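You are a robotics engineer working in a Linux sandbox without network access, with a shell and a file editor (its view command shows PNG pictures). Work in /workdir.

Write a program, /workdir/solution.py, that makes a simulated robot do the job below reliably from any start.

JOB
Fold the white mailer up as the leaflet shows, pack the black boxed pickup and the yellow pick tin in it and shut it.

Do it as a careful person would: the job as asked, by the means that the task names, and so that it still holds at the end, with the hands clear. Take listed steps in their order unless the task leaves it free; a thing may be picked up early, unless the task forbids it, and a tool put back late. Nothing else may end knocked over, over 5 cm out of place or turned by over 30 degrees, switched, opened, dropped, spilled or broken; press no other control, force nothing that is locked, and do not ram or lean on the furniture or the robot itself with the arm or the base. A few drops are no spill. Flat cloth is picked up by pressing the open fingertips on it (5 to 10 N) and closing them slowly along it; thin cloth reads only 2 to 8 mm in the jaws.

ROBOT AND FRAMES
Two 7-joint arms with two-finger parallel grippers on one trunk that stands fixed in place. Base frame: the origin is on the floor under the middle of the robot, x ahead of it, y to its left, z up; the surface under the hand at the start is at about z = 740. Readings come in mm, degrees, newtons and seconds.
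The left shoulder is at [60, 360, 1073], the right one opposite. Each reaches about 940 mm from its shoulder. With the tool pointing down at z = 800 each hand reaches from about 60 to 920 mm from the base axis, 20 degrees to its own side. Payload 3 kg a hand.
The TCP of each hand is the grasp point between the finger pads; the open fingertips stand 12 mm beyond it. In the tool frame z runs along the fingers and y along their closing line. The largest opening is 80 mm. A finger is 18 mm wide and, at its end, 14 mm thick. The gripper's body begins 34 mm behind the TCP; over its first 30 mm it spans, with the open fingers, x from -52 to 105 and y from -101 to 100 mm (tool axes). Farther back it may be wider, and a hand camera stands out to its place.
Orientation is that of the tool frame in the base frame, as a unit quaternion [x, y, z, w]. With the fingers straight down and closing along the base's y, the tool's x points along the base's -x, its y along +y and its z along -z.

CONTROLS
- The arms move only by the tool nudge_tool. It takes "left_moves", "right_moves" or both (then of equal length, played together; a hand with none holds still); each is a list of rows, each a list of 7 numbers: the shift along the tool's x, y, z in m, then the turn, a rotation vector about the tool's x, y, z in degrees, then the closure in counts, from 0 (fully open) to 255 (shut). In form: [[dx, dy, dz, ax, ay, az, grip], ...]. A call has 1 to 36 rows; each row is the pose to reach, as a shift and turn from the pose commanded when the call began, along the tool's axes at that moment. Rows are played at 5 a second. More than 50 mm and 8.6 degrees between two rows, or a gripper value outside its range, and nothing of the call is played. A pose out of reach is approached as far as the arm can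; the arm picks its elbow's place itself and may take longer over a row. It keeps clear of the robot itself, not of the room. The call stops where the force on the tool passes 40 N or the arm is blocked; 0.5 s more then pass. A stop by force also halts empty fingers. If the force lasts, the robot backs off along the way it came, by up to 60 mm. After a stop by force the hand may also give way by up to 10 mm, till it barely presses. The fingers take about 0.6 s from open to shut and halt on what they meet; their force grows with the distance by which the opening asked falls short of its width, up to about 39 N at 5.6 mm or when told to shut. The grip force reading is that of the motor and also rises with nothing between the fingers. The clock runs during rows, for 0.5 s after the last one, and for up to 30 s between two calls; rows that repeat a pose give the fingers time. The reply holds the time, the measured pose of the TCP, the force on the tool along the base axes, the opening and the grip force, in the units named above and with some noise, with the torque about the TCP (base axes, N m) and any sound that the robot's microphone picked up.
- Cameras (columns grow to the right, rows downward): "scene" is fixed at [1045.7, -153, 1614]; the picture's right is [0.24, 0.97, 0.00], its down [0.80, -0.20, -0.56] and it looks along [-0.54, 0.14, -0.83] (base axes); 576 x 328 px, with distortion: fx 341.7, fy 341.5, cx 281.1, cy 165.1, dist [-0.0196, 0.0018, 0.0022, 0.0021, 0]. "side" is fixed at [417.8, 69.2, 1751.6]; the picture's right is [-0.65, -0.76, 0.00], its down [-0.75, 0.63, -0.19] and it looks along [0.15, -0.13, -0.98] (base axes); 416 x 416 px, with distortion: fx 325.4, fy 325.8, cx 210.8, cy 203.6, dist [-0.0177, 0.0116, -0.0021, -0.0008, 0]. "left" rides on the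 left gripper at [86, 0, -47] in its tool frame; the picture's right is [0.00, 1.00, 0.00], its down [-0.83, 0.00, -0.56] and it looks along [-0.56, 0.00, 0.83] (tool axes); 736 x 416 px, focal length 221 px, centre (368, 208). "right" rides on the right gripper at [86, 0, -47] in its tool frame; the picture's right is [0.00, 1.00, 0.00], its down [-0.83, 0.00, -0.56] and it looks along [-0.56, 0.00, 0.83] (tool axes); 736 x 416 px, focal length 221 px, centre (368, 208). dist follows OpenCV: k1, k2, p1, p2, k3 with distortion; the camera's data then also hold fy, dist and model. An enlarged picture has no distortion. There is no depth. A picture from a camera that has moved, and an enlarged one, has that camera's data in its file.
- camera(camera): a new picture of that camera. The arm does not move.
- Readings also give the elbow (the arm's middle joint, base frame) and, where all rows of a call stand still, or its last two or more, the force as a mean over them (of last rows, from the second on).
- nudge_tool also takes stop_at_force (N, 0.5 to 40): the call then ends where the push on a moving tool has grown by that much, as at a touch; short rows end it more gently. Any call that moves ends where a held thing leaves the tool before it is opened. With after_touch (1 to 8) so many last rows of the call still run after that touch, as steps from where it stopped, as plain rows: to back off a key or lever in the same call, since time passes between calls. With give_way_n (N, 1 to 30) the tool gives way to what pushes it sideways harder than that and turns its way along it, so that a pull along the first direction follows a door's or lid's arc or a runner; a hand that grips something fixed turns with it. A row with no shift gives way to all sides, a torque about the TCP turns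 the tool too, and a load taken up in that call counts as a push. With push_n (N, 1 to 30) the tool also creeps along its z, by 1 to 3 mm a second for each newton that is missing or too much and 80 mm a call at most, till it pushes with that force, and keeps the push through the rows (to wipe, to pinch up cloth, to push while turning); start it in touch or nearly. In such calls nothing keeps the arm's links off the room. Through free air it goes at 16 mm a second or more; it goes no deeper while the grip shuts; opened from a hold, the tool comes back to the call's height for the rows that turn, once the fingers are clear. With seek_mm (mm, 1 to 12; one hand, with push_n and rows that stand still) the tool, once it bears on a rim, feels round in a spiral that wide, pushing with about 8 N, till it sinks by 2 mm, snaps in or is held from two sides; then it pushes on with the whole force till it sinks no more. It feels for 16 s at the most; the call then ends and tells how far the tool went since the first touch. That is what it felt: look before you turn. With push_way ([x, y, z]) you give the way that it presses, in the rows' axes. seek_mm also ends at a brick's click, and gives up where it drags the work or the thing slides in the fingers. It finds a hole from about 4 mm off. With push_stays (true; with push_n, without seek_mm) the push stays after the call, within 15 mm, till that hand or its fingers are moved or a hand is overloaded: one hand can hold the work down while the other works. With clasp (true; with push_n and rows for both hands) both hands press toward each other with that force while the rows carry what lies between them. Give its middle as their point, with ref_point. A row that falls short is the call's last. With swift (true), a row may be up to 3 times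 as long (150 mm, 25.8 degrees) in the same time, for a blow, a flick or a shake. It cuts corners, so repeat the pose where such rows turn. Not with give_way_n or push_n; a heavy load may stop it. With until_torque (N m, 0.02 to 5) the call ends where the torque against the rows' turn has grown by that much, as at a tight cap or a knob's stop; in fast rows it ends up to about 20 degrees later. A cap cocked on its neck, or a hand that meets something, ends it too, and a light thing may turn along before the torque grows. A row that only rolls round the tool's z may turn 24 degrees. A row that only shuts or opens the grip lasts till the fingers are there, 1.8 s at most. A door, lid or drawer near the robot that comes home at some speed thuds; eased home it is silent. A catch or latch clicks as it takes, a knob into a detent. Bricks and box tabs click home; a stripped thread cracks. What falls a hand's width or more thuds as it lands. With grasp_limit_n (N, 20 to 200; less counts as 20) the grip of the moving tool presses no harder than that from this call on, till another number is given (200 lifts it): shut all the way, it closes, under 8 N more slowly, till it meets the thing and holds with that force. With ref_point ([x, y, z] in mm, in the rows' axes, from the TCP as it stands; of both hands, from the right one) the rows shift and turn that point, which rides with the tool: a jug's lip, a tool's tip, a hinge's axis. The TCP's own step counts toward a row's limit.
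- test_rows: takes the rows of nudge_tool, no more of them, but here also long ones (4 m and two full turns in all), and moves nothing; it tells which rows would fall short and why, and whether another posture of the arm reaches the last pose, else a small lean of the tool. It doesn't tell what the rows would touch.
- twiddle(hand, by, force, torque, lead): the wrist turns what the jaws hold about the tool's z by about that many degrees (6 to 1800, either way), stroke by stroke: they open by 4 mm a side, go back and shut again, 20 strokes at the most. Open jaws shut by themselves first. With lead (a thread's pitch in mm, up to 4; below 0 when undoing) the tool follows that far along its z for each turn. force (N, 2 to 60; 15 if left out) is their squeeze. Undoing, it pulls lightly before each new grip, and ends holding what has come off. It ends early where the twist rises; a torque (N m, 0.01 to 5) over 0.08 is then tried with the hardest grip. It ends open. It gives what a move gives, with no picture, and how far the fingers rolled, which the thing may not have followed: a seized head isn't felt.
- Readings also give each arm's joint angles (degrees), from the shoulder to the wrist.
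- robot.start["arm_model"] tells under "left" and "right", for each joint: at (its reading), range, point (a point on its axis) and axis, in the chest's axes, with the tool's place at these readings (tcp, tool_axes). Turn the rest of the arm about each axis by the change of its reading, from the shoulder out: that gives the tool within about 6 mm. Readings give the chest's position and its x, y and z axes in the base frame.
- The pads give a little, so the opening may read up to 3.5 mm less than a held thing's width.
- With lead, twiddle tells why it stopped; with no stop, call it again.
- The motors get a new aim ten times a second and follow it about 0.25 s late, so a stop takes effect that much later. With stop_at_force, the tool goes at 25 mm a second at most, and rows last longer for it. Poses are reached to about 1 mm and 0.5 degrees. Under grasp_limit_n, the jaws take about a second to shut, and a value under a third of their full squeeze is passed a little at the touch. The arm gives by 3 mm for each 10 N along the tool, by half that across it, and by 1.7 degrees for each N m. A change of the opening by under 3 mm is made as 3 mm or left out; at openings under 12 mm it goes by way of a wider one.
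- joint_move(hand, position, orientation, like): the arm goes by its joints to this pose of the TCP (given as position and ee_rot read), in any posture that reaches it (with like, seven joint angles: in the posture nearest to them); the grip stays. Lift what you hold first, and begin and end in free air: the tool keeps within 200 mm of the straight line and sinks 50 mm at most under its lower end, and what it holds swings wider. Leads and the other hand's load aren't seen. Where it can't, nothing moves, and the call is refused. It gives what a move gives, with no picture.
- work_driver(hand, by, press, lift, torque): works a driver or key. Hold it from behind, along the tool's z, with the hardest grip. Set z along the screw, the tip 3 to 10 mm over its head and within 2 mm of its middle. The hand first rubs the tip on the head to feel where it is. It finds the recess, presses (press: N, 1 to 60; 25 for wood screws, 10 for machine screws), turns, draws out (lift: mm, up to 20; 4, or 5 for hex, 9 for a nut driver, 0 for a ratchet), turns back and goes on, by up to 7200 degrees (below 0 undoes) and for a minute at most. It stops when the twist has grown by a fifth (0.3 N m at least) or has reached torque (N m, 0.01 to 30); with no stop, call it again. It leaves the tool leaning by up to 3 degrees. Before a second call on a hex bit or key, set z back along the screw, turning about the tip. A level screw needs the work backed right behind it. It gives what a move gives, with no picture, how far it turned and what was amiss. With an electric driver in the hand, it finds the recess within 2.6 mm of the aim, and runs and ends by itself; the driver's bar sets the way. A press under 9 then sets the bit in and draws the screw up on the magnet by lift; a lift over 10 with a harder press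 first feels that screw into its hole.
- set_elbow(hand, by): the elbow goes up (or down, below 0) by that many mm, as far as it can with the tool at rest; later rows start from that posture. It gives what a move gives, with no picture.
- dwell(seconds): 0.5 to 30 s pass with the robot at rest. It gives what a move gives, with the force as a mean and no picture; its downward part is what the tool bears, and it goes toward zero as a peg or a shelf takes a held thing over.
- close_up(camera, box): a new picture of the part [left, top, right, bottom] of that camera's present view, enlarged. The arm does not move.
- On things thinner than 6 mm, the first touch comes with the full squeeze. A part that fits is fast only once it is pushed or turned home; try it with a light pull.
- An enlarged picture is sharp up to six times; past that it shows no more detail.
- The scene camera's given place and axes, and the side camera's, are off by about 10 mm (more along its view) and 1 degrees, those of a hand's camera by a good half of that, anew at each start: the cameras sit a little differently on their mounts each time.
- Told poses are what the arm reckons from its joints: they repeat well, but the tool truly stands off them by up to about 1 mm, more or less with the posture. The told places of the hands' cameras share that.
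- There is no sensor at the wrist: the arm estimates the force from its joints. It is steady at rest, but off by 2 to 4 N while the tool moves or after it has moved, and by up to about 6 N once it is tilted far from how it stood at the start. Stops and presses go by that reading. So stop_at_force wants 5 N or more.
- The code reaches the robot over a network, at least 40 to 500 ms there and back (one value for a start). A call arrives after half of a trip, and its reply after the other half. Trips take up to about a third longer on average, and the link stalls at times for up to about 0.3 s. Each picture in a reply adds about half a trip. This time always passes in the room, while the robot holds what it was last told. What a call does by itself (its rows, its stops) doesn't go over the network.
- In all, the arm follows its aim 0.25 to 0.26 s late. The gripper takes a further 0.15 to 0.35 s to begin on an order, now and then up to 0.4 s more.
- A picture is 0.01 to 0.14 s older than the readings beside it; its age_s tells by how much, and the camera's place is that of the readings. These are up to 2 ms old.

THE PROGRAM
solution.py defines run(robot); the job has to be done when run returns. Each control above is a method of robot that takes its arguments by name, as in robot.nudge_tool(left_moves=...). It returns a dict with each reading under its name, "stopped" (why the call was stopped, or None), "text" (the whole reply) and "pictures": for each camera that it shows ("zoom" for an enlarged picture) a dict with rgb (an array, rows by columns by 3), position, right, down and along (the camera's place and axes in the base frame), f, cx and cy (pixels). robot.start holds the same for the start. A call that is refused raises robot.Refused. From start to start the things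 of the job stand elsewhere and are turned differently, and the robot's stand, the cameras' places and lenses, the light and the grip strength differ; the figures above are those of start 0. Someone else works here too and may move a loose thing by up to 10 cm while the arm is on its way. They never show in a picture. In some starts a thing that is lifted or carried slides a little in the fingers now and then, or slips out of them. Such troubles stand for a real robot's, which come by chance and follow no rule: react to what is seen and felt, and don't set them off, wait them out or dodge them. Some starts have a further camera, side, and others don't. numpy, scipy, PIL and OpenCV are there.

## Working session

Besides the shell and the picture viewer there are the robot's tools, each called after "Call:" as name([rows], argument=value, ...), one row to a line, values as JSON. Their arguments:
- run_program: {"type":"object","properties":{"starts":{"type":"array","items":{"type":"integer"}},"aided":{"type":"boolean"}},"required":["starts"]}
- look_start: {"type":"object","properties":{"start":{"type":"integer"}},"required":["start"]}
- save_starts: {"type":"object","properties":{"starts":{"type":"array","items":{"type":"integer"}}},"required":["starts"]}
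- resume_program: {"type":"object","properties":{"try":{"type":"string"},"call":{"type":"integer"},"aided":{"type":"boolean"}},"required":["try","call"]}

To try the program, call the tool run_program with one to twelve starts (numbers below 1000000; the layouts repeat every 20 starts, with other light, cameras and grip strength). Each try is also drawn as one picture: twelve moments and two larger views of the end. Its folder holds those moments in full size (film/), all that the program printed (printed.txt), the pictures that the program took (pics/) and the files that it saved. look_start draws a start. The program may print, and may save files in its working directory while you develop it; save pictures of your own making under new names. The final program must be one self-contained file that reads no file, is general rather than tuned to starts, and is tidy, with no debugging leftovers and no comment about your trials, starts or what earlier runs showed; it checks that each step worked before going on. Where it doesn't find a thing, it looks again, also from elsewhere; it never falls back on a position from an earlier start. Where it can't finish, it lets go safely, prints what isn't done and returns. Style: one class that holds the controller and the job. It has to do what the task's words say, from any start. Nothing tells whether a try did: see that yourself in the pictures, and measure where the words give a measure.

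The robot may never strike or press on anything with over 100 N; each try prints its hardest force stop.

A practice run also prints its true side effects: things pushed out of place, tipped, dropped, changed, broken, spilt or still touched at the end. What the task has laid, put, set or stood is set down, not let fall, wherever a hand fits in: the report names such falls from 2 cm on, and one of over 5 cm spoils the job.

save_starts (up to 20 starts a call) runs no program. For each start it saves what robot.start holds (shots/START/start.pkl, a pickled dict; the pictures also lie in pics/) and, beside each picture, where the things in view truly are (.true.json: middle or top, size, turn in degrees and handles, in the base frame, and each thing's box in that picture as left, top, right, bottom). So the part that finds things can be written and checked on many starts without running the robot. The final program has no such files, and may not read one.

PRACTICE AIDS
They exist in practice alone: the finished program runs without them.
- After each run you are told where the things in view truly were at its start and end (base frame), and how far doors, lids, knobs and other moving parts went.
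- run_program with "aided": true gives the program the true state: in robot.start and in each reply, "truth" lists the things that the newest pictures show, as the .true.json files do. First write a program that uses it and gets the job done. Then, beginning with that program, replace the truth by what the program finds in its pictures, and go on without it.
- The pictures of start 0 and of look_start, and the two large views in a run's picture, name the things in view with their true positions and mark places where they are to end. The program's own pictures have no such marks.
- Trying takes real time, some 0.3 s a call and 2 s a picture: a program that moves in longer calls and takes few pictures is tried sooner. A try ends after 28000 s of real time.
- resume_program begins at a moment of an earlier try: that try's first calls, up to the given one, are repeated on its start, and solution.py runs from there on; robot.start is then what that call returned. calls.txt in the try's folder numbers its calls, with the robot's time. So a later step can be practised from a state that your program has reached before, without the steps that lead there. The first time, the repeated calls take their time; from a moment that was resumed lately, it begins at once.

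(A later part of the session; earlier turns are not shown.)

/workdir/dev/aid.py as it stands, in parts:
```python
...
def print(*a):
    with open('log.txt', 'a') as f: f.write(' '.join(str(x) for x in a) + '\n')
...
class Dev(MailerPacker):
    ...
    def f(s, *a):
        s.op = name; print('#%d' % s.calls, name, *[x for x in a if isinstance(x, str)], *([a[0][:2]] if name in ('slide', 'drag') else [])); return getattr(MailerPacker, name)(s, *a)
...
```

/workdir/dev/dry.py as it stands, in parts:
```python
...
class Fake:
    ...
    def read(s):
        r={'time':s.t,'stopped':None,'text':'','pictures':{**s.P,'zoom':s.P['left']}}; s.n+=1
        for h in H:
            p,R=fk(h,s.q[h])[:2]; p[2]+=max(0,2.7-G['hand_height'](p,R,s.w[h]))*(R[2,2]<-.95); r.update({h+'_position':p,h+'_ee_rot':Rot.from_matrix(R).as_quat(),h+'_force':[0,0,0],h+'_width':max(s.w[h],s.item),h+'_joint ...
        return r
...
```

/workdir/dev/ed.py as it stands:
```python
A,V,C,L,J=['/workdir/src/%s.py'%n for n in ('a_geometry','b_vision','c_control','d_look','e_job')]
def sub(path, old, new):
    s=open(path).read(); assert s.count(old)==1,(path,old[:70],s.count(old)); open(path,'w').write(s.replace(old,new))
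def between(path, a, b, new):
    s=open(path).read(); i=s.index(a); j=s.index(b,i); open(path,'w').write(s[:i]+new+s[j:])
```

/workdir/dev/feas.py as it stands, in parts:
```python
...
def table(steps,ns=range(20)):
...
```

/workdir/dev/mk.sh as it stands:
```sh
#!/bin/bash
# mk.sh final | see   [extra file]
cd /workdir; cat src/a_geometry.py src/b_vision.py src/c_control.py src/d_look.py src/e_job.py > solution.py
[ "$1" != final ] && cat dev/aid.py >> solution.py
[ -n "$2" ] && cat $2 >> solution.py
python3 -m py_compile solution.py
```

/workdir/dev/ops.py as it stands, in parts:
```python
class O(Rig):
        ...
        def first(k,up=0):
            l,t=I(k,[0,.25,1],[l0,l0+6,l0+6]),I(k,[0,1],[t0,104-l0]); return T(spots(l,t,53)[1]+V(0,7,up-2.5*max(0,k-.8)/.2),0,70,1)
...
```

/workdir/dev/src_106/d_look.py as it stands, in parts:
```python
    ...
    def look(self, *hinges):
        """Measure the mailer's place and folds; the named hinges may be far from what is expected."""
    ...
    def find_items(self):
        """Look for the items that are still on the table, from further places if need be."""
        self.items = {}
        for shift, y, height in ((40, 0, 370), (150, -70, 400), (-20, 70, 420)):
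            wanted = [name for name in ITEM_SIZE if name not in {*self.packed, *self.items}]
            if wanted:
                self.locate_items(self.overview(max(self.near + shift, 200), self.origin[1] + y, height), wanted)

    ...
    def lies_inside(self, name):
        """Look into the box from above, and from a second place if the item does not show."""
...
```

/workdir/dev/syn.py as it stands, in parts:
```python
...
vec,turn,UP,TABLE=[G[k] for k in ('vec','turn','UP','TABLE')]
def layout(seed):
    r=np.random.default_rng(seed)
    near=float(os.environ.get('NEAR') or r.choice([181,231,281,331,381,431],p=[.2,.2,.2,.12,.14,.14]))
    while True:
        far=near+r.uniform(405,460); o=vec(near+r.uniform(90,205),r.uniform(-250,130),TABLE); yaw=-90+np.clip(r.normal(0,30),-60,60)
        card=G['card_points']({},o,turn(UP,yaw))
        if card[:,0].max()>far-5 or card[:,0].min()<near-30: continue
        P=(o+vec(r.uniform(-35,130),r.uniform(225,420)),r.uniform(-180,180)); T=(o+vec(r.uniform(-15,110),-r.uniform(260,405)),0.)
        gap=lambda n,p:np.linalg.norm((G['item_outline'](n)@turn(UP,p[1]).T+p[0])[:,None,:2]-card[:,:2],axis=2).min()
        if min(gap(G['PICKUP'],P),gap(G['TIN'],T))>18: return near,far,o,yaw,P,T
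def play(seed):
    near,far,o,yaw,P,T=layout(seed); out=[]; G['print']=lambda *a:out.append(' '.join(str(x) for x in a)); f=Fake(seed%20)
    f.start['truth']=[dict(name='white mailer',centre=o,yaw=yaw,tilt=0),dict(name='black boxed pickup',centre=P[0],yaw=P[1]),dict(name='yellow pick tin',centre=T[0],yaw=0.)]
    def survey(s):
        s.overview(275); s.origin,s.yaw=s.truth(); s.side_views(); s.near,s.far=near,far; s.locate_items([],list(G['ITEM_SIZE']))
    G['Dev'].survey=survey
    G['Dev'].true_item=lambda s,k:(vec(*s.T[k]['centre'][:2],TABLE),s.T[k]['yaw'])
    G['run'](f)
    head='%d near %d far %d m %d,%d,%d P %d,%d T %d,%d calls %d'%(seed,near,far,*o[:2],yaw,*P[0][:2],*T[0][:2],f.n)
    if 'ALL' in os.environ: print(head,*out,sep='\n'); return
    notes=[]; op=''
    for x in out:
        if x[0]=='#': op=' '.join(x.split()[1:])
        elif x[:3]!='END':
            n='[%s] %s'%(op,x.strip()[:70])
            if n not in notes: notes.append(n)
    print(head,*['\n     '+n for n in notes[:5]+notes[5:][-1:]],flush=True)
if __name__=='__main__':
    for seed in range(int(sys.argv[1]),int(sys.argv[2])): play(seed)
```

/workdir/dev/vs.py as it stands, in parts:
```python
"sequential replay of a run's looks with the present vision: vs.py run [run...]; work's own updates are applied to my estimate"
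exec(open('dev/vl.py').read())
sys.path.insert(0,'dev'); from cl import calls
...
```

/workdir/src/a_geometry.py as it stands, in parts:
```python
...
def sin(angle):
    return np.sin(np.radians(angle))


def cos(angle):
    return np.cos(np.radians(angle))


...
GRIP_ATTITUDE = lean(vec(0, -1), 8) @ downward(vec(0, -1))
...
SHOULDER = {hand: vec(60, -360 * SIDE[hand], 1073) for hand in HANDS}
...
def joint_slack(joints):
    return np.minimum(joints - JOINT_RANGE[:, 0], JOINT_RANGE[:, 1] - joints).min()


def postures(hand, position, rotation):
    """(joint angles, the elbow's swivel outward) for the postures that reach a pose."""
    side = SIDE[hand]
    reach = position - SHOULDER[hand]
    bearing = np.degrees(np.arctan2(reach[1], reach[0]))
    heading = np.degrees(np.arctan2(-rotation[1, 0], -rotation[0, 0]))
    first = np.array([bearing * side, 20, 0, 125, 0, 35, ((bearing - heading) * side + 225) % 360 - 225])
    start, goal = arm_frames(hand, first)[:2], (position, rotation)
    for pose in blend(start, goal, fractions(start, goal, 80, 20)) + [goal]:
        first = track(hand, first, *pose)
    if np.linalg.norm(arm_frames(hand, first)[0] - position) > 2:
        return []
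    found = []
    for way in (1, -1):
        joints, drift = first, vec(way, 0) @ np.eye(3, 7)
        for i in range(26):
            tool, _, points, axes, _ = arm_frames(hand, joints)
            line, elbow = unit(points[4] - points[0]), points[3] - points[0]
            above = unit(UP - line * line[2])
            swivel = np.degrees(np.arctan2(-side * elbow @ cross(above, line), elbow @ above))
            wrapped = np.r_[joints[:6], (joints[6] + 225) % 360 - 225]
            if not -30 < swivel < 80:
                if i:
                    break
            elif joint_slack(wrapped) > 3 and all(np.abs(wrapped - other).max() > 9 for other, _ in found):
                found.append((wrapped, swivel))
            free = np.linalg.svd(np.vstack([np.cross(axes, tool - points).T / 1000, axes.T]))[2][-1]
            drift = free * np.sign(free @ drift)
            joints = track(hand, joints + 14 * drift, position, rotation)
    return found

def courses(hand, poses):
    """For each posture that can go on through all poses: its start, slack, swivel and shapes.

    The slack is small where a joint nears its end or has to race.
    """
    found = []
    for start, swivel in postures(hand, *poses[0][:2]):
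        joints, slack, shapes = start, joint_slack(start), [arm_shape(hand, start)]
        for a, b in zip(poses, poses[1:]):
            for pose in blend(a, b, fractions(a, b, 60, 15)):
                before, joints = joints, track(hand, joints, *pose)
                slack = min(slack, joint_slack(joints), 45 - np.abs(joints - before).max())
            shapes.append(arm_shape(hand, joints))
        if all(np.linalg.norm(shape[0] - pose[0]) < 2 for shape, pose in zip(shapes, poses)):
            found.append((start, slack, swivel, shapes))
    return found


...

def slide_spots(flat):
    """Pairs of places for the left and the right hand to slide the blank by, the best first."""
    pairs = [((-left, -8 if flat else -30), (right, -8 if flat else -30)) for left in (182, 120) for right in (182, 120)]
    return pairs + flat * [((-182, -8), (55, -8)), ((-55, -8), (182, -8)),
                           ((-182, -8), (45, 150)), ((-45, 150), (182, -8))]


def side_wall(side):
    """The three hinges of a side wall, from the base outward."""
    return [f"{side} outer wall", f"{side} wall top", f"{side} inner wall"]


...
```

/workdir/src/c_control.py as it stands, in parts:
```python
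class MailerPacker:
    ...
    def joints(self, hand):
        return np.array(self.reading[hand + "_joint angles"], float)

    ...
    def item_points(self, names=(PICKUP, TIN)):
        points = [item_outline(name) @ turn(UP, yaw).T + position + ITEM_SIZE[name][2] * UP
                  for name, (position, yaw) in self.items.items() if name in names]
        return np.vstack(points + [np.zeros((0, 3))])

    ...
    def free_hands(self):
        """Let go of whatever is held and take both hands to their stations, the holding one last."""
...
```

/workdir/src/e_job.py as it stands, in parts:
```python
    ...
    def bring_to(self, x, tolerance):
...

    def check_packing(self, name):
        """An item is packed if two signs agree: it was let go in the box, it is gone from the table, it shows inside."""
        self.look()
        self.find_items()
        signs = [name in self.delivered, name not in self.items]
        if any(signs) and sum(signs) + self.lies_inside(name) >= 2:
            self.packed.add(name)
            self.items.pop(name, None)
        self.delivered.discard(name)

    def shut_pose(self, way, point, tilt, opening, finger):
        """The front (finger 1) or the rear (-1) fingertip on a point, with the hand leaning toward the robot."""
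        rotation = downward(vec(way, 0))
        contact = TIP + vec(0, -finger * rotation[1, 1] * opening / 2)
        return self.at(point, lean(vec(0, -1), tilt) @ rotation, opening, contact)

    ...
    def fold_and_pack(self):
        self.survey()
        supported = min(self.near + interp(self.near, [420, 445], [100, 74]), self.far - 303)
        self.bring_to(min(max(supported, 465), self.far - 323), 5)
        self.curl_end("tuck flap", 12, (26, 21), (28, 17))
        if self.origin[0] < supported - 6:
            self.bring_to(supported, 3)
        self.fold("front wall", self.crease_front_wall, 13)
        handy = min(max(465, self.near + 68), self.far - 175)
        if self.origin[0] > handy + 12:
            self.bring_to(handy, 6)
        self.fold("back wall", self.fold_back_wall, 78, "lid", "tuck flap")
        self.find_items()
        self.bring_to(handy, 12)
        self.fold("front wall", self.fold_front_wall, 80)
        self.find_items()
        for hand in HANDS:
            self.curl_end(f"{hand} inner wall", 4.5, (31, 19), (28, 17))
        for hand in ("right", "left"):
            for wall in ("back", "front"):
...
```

```bash
cd /workdir; export PYTHONPATH=dev:$PYTHONPATH; python3 - <<'E'
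from ed import *
between(J,'    def check_packing(self, name):','    def shut_pose(','''    def check_packing(self, name):
        """An item is packed if two signs agree: it was let go in the box, it shows inside, it is gone from the table."""
        self.look()
        signs = (name in self.delivered) + self.lies_inside(name)
        if signs == 1:
            self.find_items()
            signs += name not in self.items
        if signs == 2:
            self.packed.add(name)
        self.delivered.discard(name)
        self.find_items()

''')
sub(J,'''        supported = min(self.near + interp''','''        # The front wall has to lie on the table to be pinned; barely so where the lid would be out of reach.
        supported = min(self.near + interp''')
S='/workdir/dev/syn.py'
between(S,'        far=near+r.uniform','        gap=lambda','''        far=near+r.uniform(405,460); mid=r.uniform(-210,70); half=r.uniform(298,355); o=vec(near+r.uniform(90,205),mid+r.uniform(-75,105),TABLE); yaw=-90+np.clip(r.normal(0,28),-60,60)
        card=G['card_points']({},o,turn(UP,yaw))
        if card[:,0].max()>far-5 or card[:,0].min()<near-30: continue
        P=(vec(near+r.uniform(168,232),mid+half,TABLE),r.uniform(-180,180)); T=(vec(near+r.uniform(168,232),mid-half,TABLE),0.)
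        if seed%2:
            a=r.uniform(0,6.283); (P,T)[seed//2%2][0][:2]+=r.uniform(60,100)*np.array([np.cos(a),np.sin(a)])
''')
sub(S,"    G['run'](f)\n","""    D=G['Dev']; M=G['MailerPacker']; key={v:k for k,v in G['TRUE'].items()}
    def set_aside(s,name):
        s.op='set_aside'; out.append('#0 set_aside '+name); out.append('from %s'%s.items[name][0][:2]); s.held=name; M.set_aside(s,name)
    def release(s,hand):
        if s.op=='set_aside':
            p,R,_=s.sent[hand]; s.T[key[s.held]]['centre']=p; out.append('to %s'%p[:2])
        else: s.inside={*getattr(s,'inside',()),*s.delivered}
        M.release(s,hand)
    def slide_way(s,goal,bend=1): return M.slide_way(s,goal,bend)
    def shift(s,goal,bend):
        rim=G['card_points'](s.angles,np.zeros(3),np.eye(3))[:,:2]; it=s.item_points(); way=s.slide_way(goal,bend)
        g=[np.linalg.norm(((it-a)@b)[:,None,:2]-rim,axis=2).min(initial=99) for a,b in way]; M.shift(s,goal,bend)
        if min(g[1:])<12: out.append('GAP %d/%d'%(min(g),g[-1]))
    D.set_aside,D.release,D.shift=set_aside,release,shift; D.shows_inside=lambda s,v,n:n in getattr(s,'inside',())
    D.free_hands=lambda s:(f.g.update(dict.fromkeys(H,0)),M.free_hands(s))
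    G['run'](f)
""")
E
cat > dev/synall.sh <<'E'
# synall.sh first last : synthetic layouts on two cores -> /tmp/s1.txt /tmp/s2.txt
cd /workdir; export PYTHONPATH=dev:$PYTHONPATH OMP_NUM_THREADS=1 OPENBLAS_NUM_THREADS=1; m=$((($1+$2)/2))
python3 dev/syn.py $1 $m > /tmp/s1.txt 2>&1 & python3 dev/syn.py $m $2 > /tmp/s2.txt 2>&1; wait
cat /tmp/s1.txt /tmp/s2.txt | awk '/^[0-9]/{h=$0;n++;next}{if(h)print h;h="";print}END{print n" layouts"}'
E
sh dev/mk.sh see; sh dev/synall.sh 0 80
```

```text
1 near 281 far 738 m 406,-168,-105 P 476,100 T 450,-521 calls 128 
     [slide [ 465. -210.]] Not done: can't multiply sequence by non-int of type 'numpy.bool'; the
2 near 231 far 684 m 395,-21,-94 P 436,326 T 427,-366 calls 122 
     [slide [465. -20.]] Not done: can't multiply sequence by non-int of type 'numpy.bool'; the
3 near 181 far 594 m 315,13,-97 P 386,300 T 391,-224 calls 71 
     [slide [281. 10.]] Not done: can't multiply sequence by non-int of type 'numpy.bool'; the
4 near 431 far 869 m 597,-63,-48 P 630,339 T 660,-364 calls 92 
     [slide [ 499. -100.]] Not done: can't multiply sequence by non-int of type 'numpy.bool'; the
5 near 381 far 839 m 516,55,-107 P 598,344 T 566,-304 calls 93 
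     [slide [465. -30.]] Not done: can't multiply sequence by non-int of type 'numpy.bool'; the
6 near 281 far 704 m 376,58,-84 P 511,285 T 499,-324 calls 124 
     [slide [465. -30.]] Not done: can't multiply sequence by non-int of type 'numpy.bool'; the
7 near 331 far 785 m 455,89,-88 P 551,318 T 505,-236 calls 180 
     [fold_back_wall] Interrupted: no arm gets there 
     [fold_back_wall] Not done: the back wall is not folded; the mailer is not packed and sh
8 near 231 far 656 m 348,-208,-65 P 411,145 T 426,-505 calls 129 
     [slide [ 465. -180.]] Not done: can't multiply sequence by non-int of type 'numpy.bool'; the
9 near 431 far 886 m 576,-265,-91 P 616,201 T 649,-525 calls 92 
     [slide [ 499. -100.]] Not done: can't multiply sequence by non-int of type 'numpy.bool'; the
10 near 431 far 877 m 537,80,-94 P 657,372 T 653,-329 calls 92 
     [slide [ 499. -100.]] Not done: can't multiply sequence by non-int of type 'numpy.bool'; the
11 near 181 far 630 m 294,-31,-108 P 371,297 T 394,-499 calls 122 
     [slide [307.9 -20. ]] TIGHT slide left fore 158 joint 3 leaflet 200 item 61 
     [slide [307.9 -20. ]] TIGHT slide left fore 75 joint 3 leaflet 58 item 61 
     [slide [455.9 -20. ]] Not done: can't multiply sequence by non-int of type 'numpy.bool'; the
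12 near 231 far 688 m 361,-190,-107 P 406,151 T 453,-465 calls 126 
     [slide [ 465. -170.]] Not done: can't multiply sequence by non-int of type 'numpy.bool'; the
13 near 431 far 838 m 529,94,-97 P 687,372 T 629,-319 calls 92 
     [slide [ 499. -100.]] Not done: can't multiply sequence by non-int of type 'numpy.bool'; the
14 near 381 far 831 m 546,24,-70 P 612,290 T 576,-337 calls 92 
     [slide [465. -30.]] Not done: can't multiply sequence by non-int of type 'numpy.bool'; the
16 near 281 far 730 m 388,-108,-95 P 512,179 T 459,-495 calls 126 
     [slide [ 465. -140.]] Not done: can't multiply sequence by non-int of type 'numpy.bool'; the
17 near 381 far 794 m 495,-59,-100 P 585,349 T 549,-372 calls 71 
     [slide [481. -20.]] Not done: can't multiply sequence by non-int of type 'numpy.bool'; the
18 near 231 far 667 m 357,-19,-75 P 455,228 T 400,-381 calls 122 
     [slide [465. -80.]] Not done: can't multiply sequence by non-int of type 'numpy.bool'; the
19 near 281 far 736 m 406,-79,-73 P 483,168 T 577,-468 calls 125 
     [slide [ 413.9 -150. ]] TIGHT slide right fore 200 joint -16 leaflet 200 item 79 
     [slide [ 465. -150.]] Not done: can't multiply sequence by non-int of type 'numpy.bool'; the
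20 near 231 far 661 m 368,-238,-115 P 462,151 T 427,-503 calls 125 
     [slide [ 465. -170.]] Not done: can't multiply sequence by non-int of type 'numpy.bool'; the
21 near 381 far 819 m 543,90,-112 P 584,373 T 592,-314 calls 93 
     [slide [465. -30.]] Not done: can't multiply sequence by non-int of type 'numpy.bool'; the
22 near 231 far 646 m 373,-82,-63 P 452,150 T 434,-520 calls 71 
     [slide [ 331. -140.]] Not done: can't multiply sequence by non-int of type 'numpy.bool'; the
24 near 231 far 676 m 368,114,-71 P 450,358 T 401,-318 calls 123 
     [slide [465. -20.]] Not done: can't multiply sequence by non-int of type 'numpy.bool'; the
25 near 181 far 613 m 279,-55,-79 P 367,237 T 392,-367 calls 126 
     [slide [438.8 -70. ]] Not done: can't multiply sequence by non-int of type 'numpy.bool'; the
26 near 281 far 695 m 429,-68,-51 P 482,253 T 465,-362 calls 73 
     [slide [381. -50.]] Not done: can't multiply sequence by non-int of type 'numpy.bool'; the
29 near 181 far 640 m 292,107,-106 P 316,436 T 409,-302 calls 122 
     [slide [465. -10.]] Not done: can't multiply sequence by non-int of type 'numpy.bool'; the
30 near 231 far 642 m 349,-57,-76 P 424,233 T 448,-430 calls 72 
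     [slide [331. -60.]] Not done: can't multiply sequence by non-int of type 'numpy.bool'; the
31 near 431 far 847 m 553,-111,-97 P 652,212 T 576,-458 calls 92 
     [slide [ 499. -100.]] Not done: can't multiply sequence by non-int of type 'numpy.bool'; the
32 near 181 far 608 m 297,-132,-98 P 349,132 T 401,-467 calls 132 
     [fold_back_wall] TIGHT fold_back_wall right fore 124 joint 1 leaflet 32 item 200 
     [fold_back_wall] TIGHT fold_back_wall right fore 124 joint 1 leaflet 200 item 171 
     [slide [ 433.6 -170. ]] Not done: can't multiply sequence by non-int of type 'numpy.bool'; the
33 near 281 far 717 m 438,33,-92 P 486,418 T 482,-268 calls 122 
     [slide [465. 30.]] Not done: can't multiply sequence by non-int of type 'numpy.bool'; the
34 near 181 far 633 m 326,-75,-88 P 406,193 T 410,-477 calls 125 
     [slide [ 459. -100.]] Not done: can't multiply sequence by non-int of type 'numpy.bool'; the
35 near 231 far 674 m 361,-224,-115 P 452,171 T 471,-481 calls 127 
     [slide [ 465. -130.]] Not done: can't multiply sequence by non-int of type 'numpy.bool'; the
36 near 181 far 634 m 308,-142,-105 P 408,164 T 366,-447 calls 126 
     [slide [ 459.1 -160. ]] Not done: can't multiply sequence by non-int of type 'numpy.bool'; the
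37 near 331 far 743 m 453,40,-64 P 438,356 T 539,-320 calls 71 
     [slide [431. -20.]] Not done: can't multiply sequence by non-int of type 'numpy.bool'; the
38 near 281 far 731 m 444,-103,-90 P 486,269 T 493,-397 calls 122 
     [slide [465. -40.]] Not done: can't multiply sequence by non-int of type 'numpy.bool'; the
39 near 281 far 692 m 400,28,-103 P 500,342 T 516,-218 calls 71 
     [slide [381. -10.]] Not done: can't multiply sequence by non-int of type 'numpy.bool'; the
40 near 381 far 804 m 483,-96,-85 P 551,298 T 569,-381 calls 92 
     [slide [465. -30.]] Not done: can't multiply sequence by non-int of type 'numpy.bool'; the
41 near 431 far 855 m 547,-21,-89 P 680,414 T 662,-324 calls 92 
     [slide [ 499. -100.]] Not done: can't multiply sequence by non-int of type 'numpy.bool'; the
42 near 381 far 810 m 481,131,-86 P 599,368 T 577,-307 calls 92 
     [slide [465. -30.]] Not done: can't multiply sequence by non-int of type 'numpy.bool'; the
44 near 181 far 600 m 289,-17,-100 P 370,256 T 388,-449 calls 125 
     [slide [425.2 -60. ]] Not done: can't multiply sequence by non-int of type 'numpy.bool'; the
45 near 281 far 724 m 388,-148,-90 P 474,149 T 494,-411 calls 126 
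     [slide [ 465. -140.]] Not done: can't multiply sequence by non-int of type 'numpy.bool'; the
46 near 431 far 839 m 528,-61,-83 P 619,336 T 652,-347 calls 92 
     [slide [ 499. -100.]] Not done: can't multiply sequence by non-int of type 'numpy.bool'; the
47 near 381 far 827 m 553,113,-47 P 584,409 T 657,-352 calls 92 
     [slide [465. -30.]] Not done: can't multiply sequence by non-int of type 'numpy.bool'; the
48 near 231 far 668 m 396,14,-65 P 432,271 T 412,-403 calls 122 
     [slide [465. -50.]] Not done: can't multiply sequence by non-int of type 'numpy.bool'; the
49 near 231 far 679 m 366,-267,-69 P 412,62 T 454,-545 calls 128 
     [fold_back_wall] TIGHT fold_back_wall right fore 109 joint -4 leaflet 32 item 200 
     [fold_back_wall] TIGHT fold_back_wall right fore 109 joint -2 leaflet 200 item 167 
     [fold_back_wall] TIGHT fold_back_wall right fore 109 joint 2 leaflet 200 item 200 
     [slide [ 465. -240.]] Not done: can't multiply sequence by non-int of type 'numpy.bool'; the
50 near 381 far 831 m 498,-15,-75 P 584,296 T 566,-410 calls 92 
     [slide [465. -30.]] Not done: can't multiply sequence by non-int of type 'numpy.bool'; the
51 near 431 far 877 m 545,-98,-81 P 636,257 T 644,-389 calls 92 
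     [slide [ 499. -100.]] Not done: can't multiply sequence by non-int of type 'numpy.bool'; the
52 near 331 far 758 m 442,71,-90 P 537,336 T 562,-321 calls 124 
     [slide [465. -20.]] Not done: can't multiply sequence by non-int of type 'numpy.bool'; the
53 near 181 far 624 m 304,48,-73 P 459,358 T 398,-272 calls 122 
     [slide [301. 10.]] TIGHT slide right fore 142 joint 3 leaflet 200 item 51 
     [slide [301. 10.]] TIGHT slide right fore 140 joint 1 leaflet 200 item 63 
     [slide [301. 10.]] TIGHT slide right fore 142 joint 0 leaflet 200 item 75 
     [slide [301. 10.]] TIGHT slide right fore 148 joint -1 leaflet 200 item 83 
     [slide [301. 10.]] TIGHT slide right fore 122 joint -1 leaflet 52 item 56 
     [slide [449. 30.]] Not done: can't multiply sequence by non-int of type 'numpy.bool'; the
54 near 231 far 672 m 333,-89,-99 P 438,326 T 460,-364 calls 122 
     [slide [349.5 -20. ]] TIGHT slide right fore 22 joint 18 leaflet 85 item 82 
     [slide [349.5 -20. ]] TIGHT slide right fore 21 joint 20 leaflet 200 item 173 
     [slide [349.5 -20. ]] TIGHT slide right fore 20 joint 21 leaflet 200 item 126 
     [slide [349.5 -20. ]] TIGHT slide right fore 21 joint 21 leaflet 200 item 117 
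     [slide [465. -20.]] Not done: can't multiply sequence by non-int of type 'numpy.bool'; the
55 near 381 far 818 m 539,-197,-57 P 604,208 T 460,-471 calls 93 
     [slide [465. -30.]] Not done: can't multiply sequence by non-int of type 'numpy.bool'; the
56 near 381 far 805 m 474,-13,-89 P 553,267 T 611,-357 calls 92 
     [slide [465. -30.]] Not done: can't multiply sequence by non-int of type 'numpy.bool'; the
57 near 331 far 761 m 466,-21,-123 P 575,416 T 520,-291 calls 124 
     [slide [465. 10.]] Not done: can't multiply sequence by non-int of type 'numpy.bool'; the
58 near 231 far 639 m 345,-53,-108 P 454,261 T 451,-407 calls 71 
     [slide [331. -20.]] Not done: can't multiply sequence by non-int of type 'numpy.bool'; the
59 near 281 far 727 m 408,-123,-115 P 472,215 T 481,-463 calls 125 
     [slide [ 465. -100.]] Not done: can't multiply sequence by non-int of type 'numpy.bool'; the
60 near 231 far 664 m 333,-173,-90 P 399,171 T 462,-473 calls 125 
     [slide [ 465. -120.]] Not done: can't multiply sequence by non-int of type 'numpy.bool'; the
61 near 231 far 688 m 397,-122,-118 P 523,224 T 428,-493 calls 122 
     [slide [465. -90.]] Not done: can't multiply sequence by non-int of type 'numpy.bool'; the
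63 near 281 far 707 m 387,-85,-85 P 450,244 T 384,-443 calls 124 
     [slide [465. -50.]] Not done: can't multiply sequence by non-int of type 'numpy.bool'; the
64 near 431 far 870 m 569,-142,-126 P 602,132 T 634,-467 calls 92 
     [slide [ 499. -150.]] Not done: can't multiply sequence by non-int of type 'numpy.bool'; the
65 near 181 far 617 m 294,70,-88 P 431,254 T 349,-322 calls 122 
     [slide [294.1 -20. ]] TIGHT slide right fore 45 joint 2 leaflet 200 item 25 
     [slide [294.1 -20. ]] TIGHT slide right fore 46 joint 0 leaflet 200 item 37 
     [slide [294.1 -20. ]] TIGHT slide right fore 37 joint 0 leaflet 26 item 44 
     [slide [442.1 -40. ]] Not done: can't multiply sequence by non-int of type 'numpy.bool'; the
66 near 431 far 887 m 547,-15,-91 P 660,317 T 652,-363 calls 92 
     [slide [ 499. -100.]] Not done: can't multiply sequence by non-int of type 'numpy.bool'; the
67 near 281 far 710 m 391,28,-71 P 451,399 T 472,-366 calls 122 
     [slide [465. -20.]] Not done: can't multiply sequence by non-int of type 'numpy.bool'; the
68 near 281 far 715 m 419,-95,-75 P 507,175 T 455,-421 calls 124 
     [slide [ 465. -130.]] Not done: can't multiply sequence by non-int of type 'numpy.bool'; the
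69 near 281 far 726 m 432,-103,-73 P 487,187 T 479,-489 calls 124 
     [slide [ 465. -130.]] Not done: can't multiply sequence by non-int of type 'numpy.bool'; the
70 near 231 far 680 m 388,-113,-65 P 402,173 T 431,-495 calls 126 
     [slide [ 465. -130.]] Not done: can't multiply sequence by non-int of type 'numpy.bool'; the
71 near 231 far 665 m 344,-63,-80 P 411,337 T 428,-401 calls 125 
     [slide [465. -20.]] Not done: can't multiply sequence by non-int of type 'numpy.bool'; the
72 near 381 far 811 m 516,-114,-103 P 569,279 T 605,-426 calls 92 
     [slide [465. -30.]] Not done: can't multiply sequence by non-int of type 'numpy.bool'; the
73 near 281 far 694 m 379,-11,-88 P 533,193 T 475,-416 calls 71 
     [slide [381. -40.]] Not done: can't multiply sequence by non-int of type 'numpy.bool'; the
74 near 431 far 864 m 585,-1,-88 P 646,315 T 648,-356 calls 92 
     [slide [ 499. -100.]] Not done: can't multiply sequence by non-int of type 'numpy.bool'; the
75 near 231 far 677 m 408,-54,-121 P 460,227 T 410,-509 calls 124 
     [slide [465. -70.]] Not done: can't multiply sequence by non-int of type 'numpy.bool'; the
76 near 381 far 839 m 492,-212,-80 P 566,170 T 549,-465 calls 92 
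     [slide [ 465. -110.]] Not done: can't multiply sequence by non-int of type 'numpy.bool'; the
77 near 381 far 820 m 489,-123,-100 P 646,78 T 579,-511 calls 92 
     [slide [ 465. -150.]] Not done: can't multiply sequence by non-int of type 'numpy.bool'; the
78 near 281 far 736 m 413,-37,-88 P 469,280 T 492,-410 calls 98 
     [slide [465. -30.]] Not done: can't multiply sequence by non-int of type 'numpy.bool'; the
79 near 431 far 856 m 579,-144,-71 P 601,152 T 669,-580 calls 92 
     [slide [ 499. -130.]] Not done: can't multiply sequence by non-int of type 'numpy.bool'; the
80 layouts
```

```bash
cd /workdir; export PYTHONPATH=dev:$PYTHONPATH; python3 - <<'E'
from ed import *
between(A,'def slide_spots(flat):','def side_wall(side):','''def slide_spots(flat):
    """Pairs of places for the left and the right hand to slide the blank by, the best first."""
    on_flaps = [((-left, -8 if flat else -30), (right, -8 if flat else -30)) for left in (182, 120) for right in (182, 120)]
    on_base_or_lid = [((-182, -8), (55, -8)), ((-55, -8), (182, -8)), ((-182, -8), (45, 150)), ((-45, 150), (182, -8))]
    return on_flaps + on_base_or_lid if flat else on_flaps


''')
sub(J,'''        if self.origin[0] > handy + 12:
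            self.bring_to(handy, 6)
''','''        self.bring_to(min(handy, self.origin[0]), 8)
''')
S='/workdir/dev/syn.py'
sub(S,"""            n='[%s] %s'%(op,x.strip()[:70])
            if n not in notes: notes.append(n)
    print(head,*['\\n     '+n for n in notes[:5]+notes[5:][-1:]],flush=True)""","""            x=x.strip(); w=x.split()
            if w[0]=='TIGHT':
                v=np.array([float(k) for k in w[4::2]]); k=(op,w[2]); tight[k]=np.minimum(tight.get(k,v),v); continue
            n='[%s] %s'%(op,x[:50])
            if n not in notes: notes.append(n)
    notes=notes[:4]+notes[4:][-1:]+['[%s] %s '%k+' '.join('%s %d'%(n,a) for n,a,l in zip(('fore','joint','leaflet','item'),v,(15,0,-12,3)) if a<l) for k,v in tight.items() if (v<[15,0,-12,3]).any()]
    print(head,*(['\\n    ']+notes if notes else []),flush=True)""")
sub(S,"notes=[]; op=''","notes=[]; op=''; tight={}")
E
sed -i 's/END{print n" layouts"}'"'"'/END{print n" layouts"}'"'"' | cut -c1-330 | head -${N:-50}/' dev/synall.sh; sh dev/mk.sh see; sh dev/synall.sh 0 44
```

```text
3 near 181 far 594 m 315,13,-97 P 386,300 T 391,-224 calls 629 
     [slide [419.8 30. ]] GAP 10/14 [curl left inner wall] Interrupted: no arm gets there [set_aside pickup] from [386.6 300.2] [set_aside pickup] to [525.5 309.7] [set_aside pick tin] to [ 525.9 -223.7]
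7 near 331 far 785 m 455,89,-88 P 551,318 T 505,-236 calls 548 
     [slide [462.3 -20. ]] GAP 0/2 [slide [465. 40.]] GAP 2/38
19 near 281 far 736 m 406,-79,-73 P 483,168 T 577,-468 calls 526 
     [slide [ 413.9 -150. ]] right joint -16
29 near 181 far 640 m 292,107,-106 P 316,436 T 409,-302 calls 526 
     [pack pickup] left joint -20
44 layouts
```

```bash
cd /workdir; export PYTHONPATH=dev:$PYTHONPATH; cat > /tmp/dbg2.py <<'E'
import sys
src=open('/workdir/dev/syn.py').read().split("if __name__")[0]; exec(src)
import traceback
P=G['MailerPacker']; old=P.move; n=[0]
def move(s,ways,*a,**k):
    q0={h:s.joints(h) for h in ways}; p0={h:s.sent[h][0] for h in ways}; r=old(s,ways,*a,**k)
    for h in ways:
        q=q0[h]; lo=200
        if G['joint_slack'](s.joints(h))<0 and n[0]<3:
            n[0]+=1; print(s.op,[f.name for f in traceback.extract_stack()[-5:-1]],h,p0[h].round(),'->',s.sent[h][0].round(),'\n   ',q0[h].round(),s.joints(h).round())
    return r
P.move=move
for seed in map(int,sys.argv[1:]): n[0]=0; play(seed)
E
python3 /tmp/dbg2.py 19 & python3 /tmp/dbg2.py 29; wait
```

```text
slide ['<lambda>', 'free_hands', 'park', 'go'] right [ 412. -321.  783.] -> [ 570. -450.  871.] 
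    [-38.  23.  20. 152. -99.  -6.  81.] [   4.   38.  -31.  103. -134.  -48.  127.]
19 near 281 far 736 m 406,-79,-73 P 483,168 T 577,-468 calls 526 
     [slide [ 413.9 -150. ]] right joint -16
29 near 181 far 640 m 292,107,-106 P 316,436 T 409,-302 calls 526 
     [pack pickup] left joint -20
```

```bash
cd /workdir; sh dev/synall.sh 44 164 > /tmp/syn_a.txt; NEAR=481 sh dev/synall.sh 200 224 > /tmp/syn_b.txt; cat /tmp/syn_a.txt /tmp/syn_b.txt
```

```text
Still running in the background as job /tmp/bash_jobs.1000/29077af24825 (pid 11984).
```

```bash
cat /tmp/syn_a.txt /tmp/syn_b.txt | cut -c1-300
```

```text
45 near 281 far 724 m 388,-148,-90 P 474,149 T 494,-411 calls 562 
     [roll_wall left] Interrupted: no arm gets there [set_aside pickup] from [474.7 149.4] [set_aside pickup] to [364.4 157.9]
49 near 231 far 679 m 366,-267,-69 P 412,62 T 454,-545 calls 525 
     [fold_back_wall] right joint -4 [fold_front_wall] right joint -3
53 near 181 far 624 m 304,48,-73 P 459,358 T 398,-272 calls 534 
     [slide [301. 10.]] right joint -1
85 near 181 far 601 m 317,51,-60 P 478,350 T 403,-299 calls 528 
     [slide [278.9 -20. ]] ROUTE right 7 [173.5   4.8  32.1] [slide [278.9 -20. ]] right joint -6
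89 near 281 far 700 m 408,-134,-91 P 534,173 T 455,-464 calls 522 
     [slide [377.6 -50. ]] ROUTE left 24 [-173.7    5.3   31.6] [slide [377.6 -50. ]] left joint -8
101 near 431 far 856 m 613,110,-136 P 543,420 T 635,-248 calls 541 
     [slide [ 519.6 -110. ]] GAP 2/2 [slide [499. -90.]] GAP 1/13
105 near 331 far 790 m 466,-220,-88 P 449,113 T 517,-509 calls 475 
     [fold_front_wall] right fore 7 joint -1
113 near 181 far 591 m 328,29,-48 P 289,334 T 389,-407 calls 575 
     [pack pickup] Interrupted: no arm gets there [pack pickup] Not done: the pickup is not in the box; the mailer
116 near 181 far 634 m 329,90,-76 P 384,410 T 381,-294 calls 531 
     [slide [311.2 0. ]] right joint -1
127 near 181 far 597 m 307,-95,-58 P 401,223 T 410,-509 calls 565 
     [slide [281. -50.]] ROUTE right 55 [107.  -16.6  32. ] [slide [281. -50.]] right joint -19
142 near 181 far 591 m 308,-18,-56 P 358,353 T 389,-301 calls 566 
     [slide [268.3 -20. ]] ROUTE right 19 [128.6   5.   31.9] [slide [268.3 -20. ]] right joint -2
156 near 181 far 586 m 300,-121,-72 P 396,119 T 354,-484 calls 291 
     [slide [ 411.2 -190. ]] Interrupted: no arm gets there [slide [ 411.2 -190. ]] Not done: the mailer is not in a place to work on  [fold_back_wall] right joint -3
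162 near 181 far 597 m 294,29,-101 P 412,293 T 375,-370 calls 562 
     [slide [274.7 -20. ]] ROUTE right 55 [107.  -16.6  31.9] [slide [274.7 -20. ]] right joint -25
120 layouts
200 near 481 far 921 m 591,4,-79 P 682,275 T 652,-323 calls 517 
     [slide [ 555. -280.]] GAP 0/1
201 near 481 far 940 m 639,-11,-82 P 736,244 T 705,-385 calls 536 
     [slide [ 549. -280.]] GAP 0/1
202 near 481 far 905 m 650,-106,-47 P 685,258 T 662,-430 calls 513 
     [slide [ 555. -240.]] GAP 10/33
204 near 481 far 915 m 596,-55,-113 P 652,350 T 711,-315 calls 512 
     [slide [ 555. -280.]] GAP 0/1 [curl tuck flap] right item -3
207 near 481 far 898 m 605,151,-83 P 698,371 T 622,-185 calls 515 
     [slide [ 555. -280.]] GAP 0/0 [slide [549. 80.]] GAP 0/37
208 near 481 far 926 m 581,47,-99 P 709,321 T 710,-298 calls 537 
     [slide [ 555. -280.]] GAP 0/1 [curl tuck flap] Interrupted: no arm gets there [set_aside pick tin] from [ 710.3 -298.9] [set_aside pick tin] to [ 658.9 -531.1]
209 near 481 far 927 m 610,65,-57 P 566,323 T 708,-315 calls 512 
     [slide [ 555. -280.]] GAP 0/0 [curl tuck flap] right item -4
210 near 481 far 925 m 641,-90,-71 P 675,303 T 700,-340 calls 512 
     [slide [ 555. -280.]] GAP 1/1
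211 near 481 far 910 m 644,-120,-138 P 708,205 T 597,-479 calls 537 
     [slide [ 549. -280.]] GAP 1/2
212 near 481 far 926 m 606,12,-101 P 676,325 T 703,-359 calls 512 
     [slide [ 555. -280.]] GAP 0/0
213 near 481 far 904 m 591,-79,-83 P 641,346 T 650,-364 calls 513 
     [slide [ 555. -280.]] GAP 0/0
214 near 481 far 927 m 599,34,-67 P 654,359 T 664,-260 calls 565 
     [slide [ 555. -280.]] GAP 0/1 [curl tuck flap] Interrupted: no arm gets there [set_aside pick tin] from [ 665.  -260.8] [set_aside pick tin] Interrupted: no arm gets there [curl tuck flap] right item -8
215 near 481 far 935 m 599,-101,-105 P 661,283 T 616,-424 calls 515 
     [slide [ 555. -280.]] GAP 0/0
216 near 481 far 936 m 639,40,-131 P 684,312 T 651,-323 calls 519 
     [slide [ 555. -270.]] GAP 0/1
217 near 481 far 933 m 646,-20,-78 P 790,334 T 707,-346 calls 512 
     [slide [ 555. -280.]] GAP 0/0
218 near 481 far 939 m 644,-88,-94 P 662,301 T 695,-386 calls 536 
     [slide [ 549. -280.]] GAP 0/0
220 near 481 far 918 m 589,44,-85 P 702,409 T 698,-282 calls 537 
     [slide [ 555. -280.]] GAP 0/0 [curl tuck flap] Interrupted: no arm gets there [set_aside pick tin] from [ 698.8 -283. ] [set_aside pick tin] to [ 658.9 -531.1]
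222 near 481 far 916 m 626,-65,-116 P 672,268 T 679,-390 calls 536 
     [slide [ 549. -280.]] GAP 0/0
24 layouts
```

```bash
cd /workdir; export PYTHONPATH=dev:$PYTHONPATH; cat > /tmp/po.py <<'E'
exec(open('dev/vl.py').read())
import inspect
src=open('src/a_geometry.py').read(); f=src[src.index('def postures'):src.index('def courses')]
f2=f.replace('def postures','def p2').replace('range(26)','range(80)').replace('''                if i:
                    break''','                pass').replace('if not -30 < swivel < 80','if not -60 < swivel < 110')
exec(f2)
for r in (200,230,260,290,320):
    for hd in (-90,0,90,180):
        R=turn(UP,hd)@GRIP_ATTITUDE; p=SHOULDER['left']+vec(r,-26,-313)
        a=postures('left',p,R); b=p2('left',p,R)
        print(r,hd,len(a),len(b),sorted(int(s) for _,s in b)[::3], b and max(b,key=lambda x:joint_slack(x[0]))[0].round())
E
python3 /tmp/po.py
```

```text
200 -90 0 0 [] []
200 0 12 12 [-11, -10, -4, 2] [  36.   21.  -32.  159. -144.   -5. -119.]
200 90 0 0 [] []
200 180 8 8 [-9, -1, 6] [  11.   13.   10.  167.  121.    6. -191.]
230 -90 0 0 [] []
230 0 3 3 [-27] [-10.  25.  39. 169.  80. -23.  39.]
230 90 8 9 [7, 19, 62] [ -85.   36.   61.  168.  -88.   34. -117.]
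230 180 0 0 [] []
260 -90 0 0 [] []
260 0 23 25 [-56, -16, -10, -4, -2, 2, 12, 38, 77] [ -19.   14.   11.  165.  -90.   11. -189.]
260 90 10 12 [-1, 6, 37, 76] [ -94.   56.   68.  164.  -92.   55. -119.]
260 180 9 9 [-19, -4, 20] [ -51.   34.   62.  163.   84.  -22. -168.]
290 -90 3 3 [-28] [-24.  25.  39. 171.  43. -25. -31.]
290 0 21 24 [-55, -12, -7, -6, -1, 6, 19, 61] [ -59.   24.   49.  161.  -89.   26. -195.]
290 90 13 15 [-4, 0, 3, 22, 73] [ -89.   56.   67.  159.  -88.   54. -120.]
290 180 27 30 [-51, -13, -3, 4, 5, 7, 10, 12, 14, 51] [  50.   18.  -31.  161.   89.   17. -159.]
320 -90 9 9 [-28, -6, 8] [ 36.  26. -41. 164. -55. -21.  53.]
320 0 18 20 [-46, -11, -8, -8, 10, 34, 72] [ 96.  50. -61. 157.  89.  36.  43.]
320 90 11 12 [-6, 3, 20, 69] [ -91.   71.   70.  154.  -92.   68. -121.]
320 180 25 27 [-46, -11, -2, 7, 8, 8, 9, 19, 68] [  77.   33.  -57.  157.   91.   35. -155.]
```

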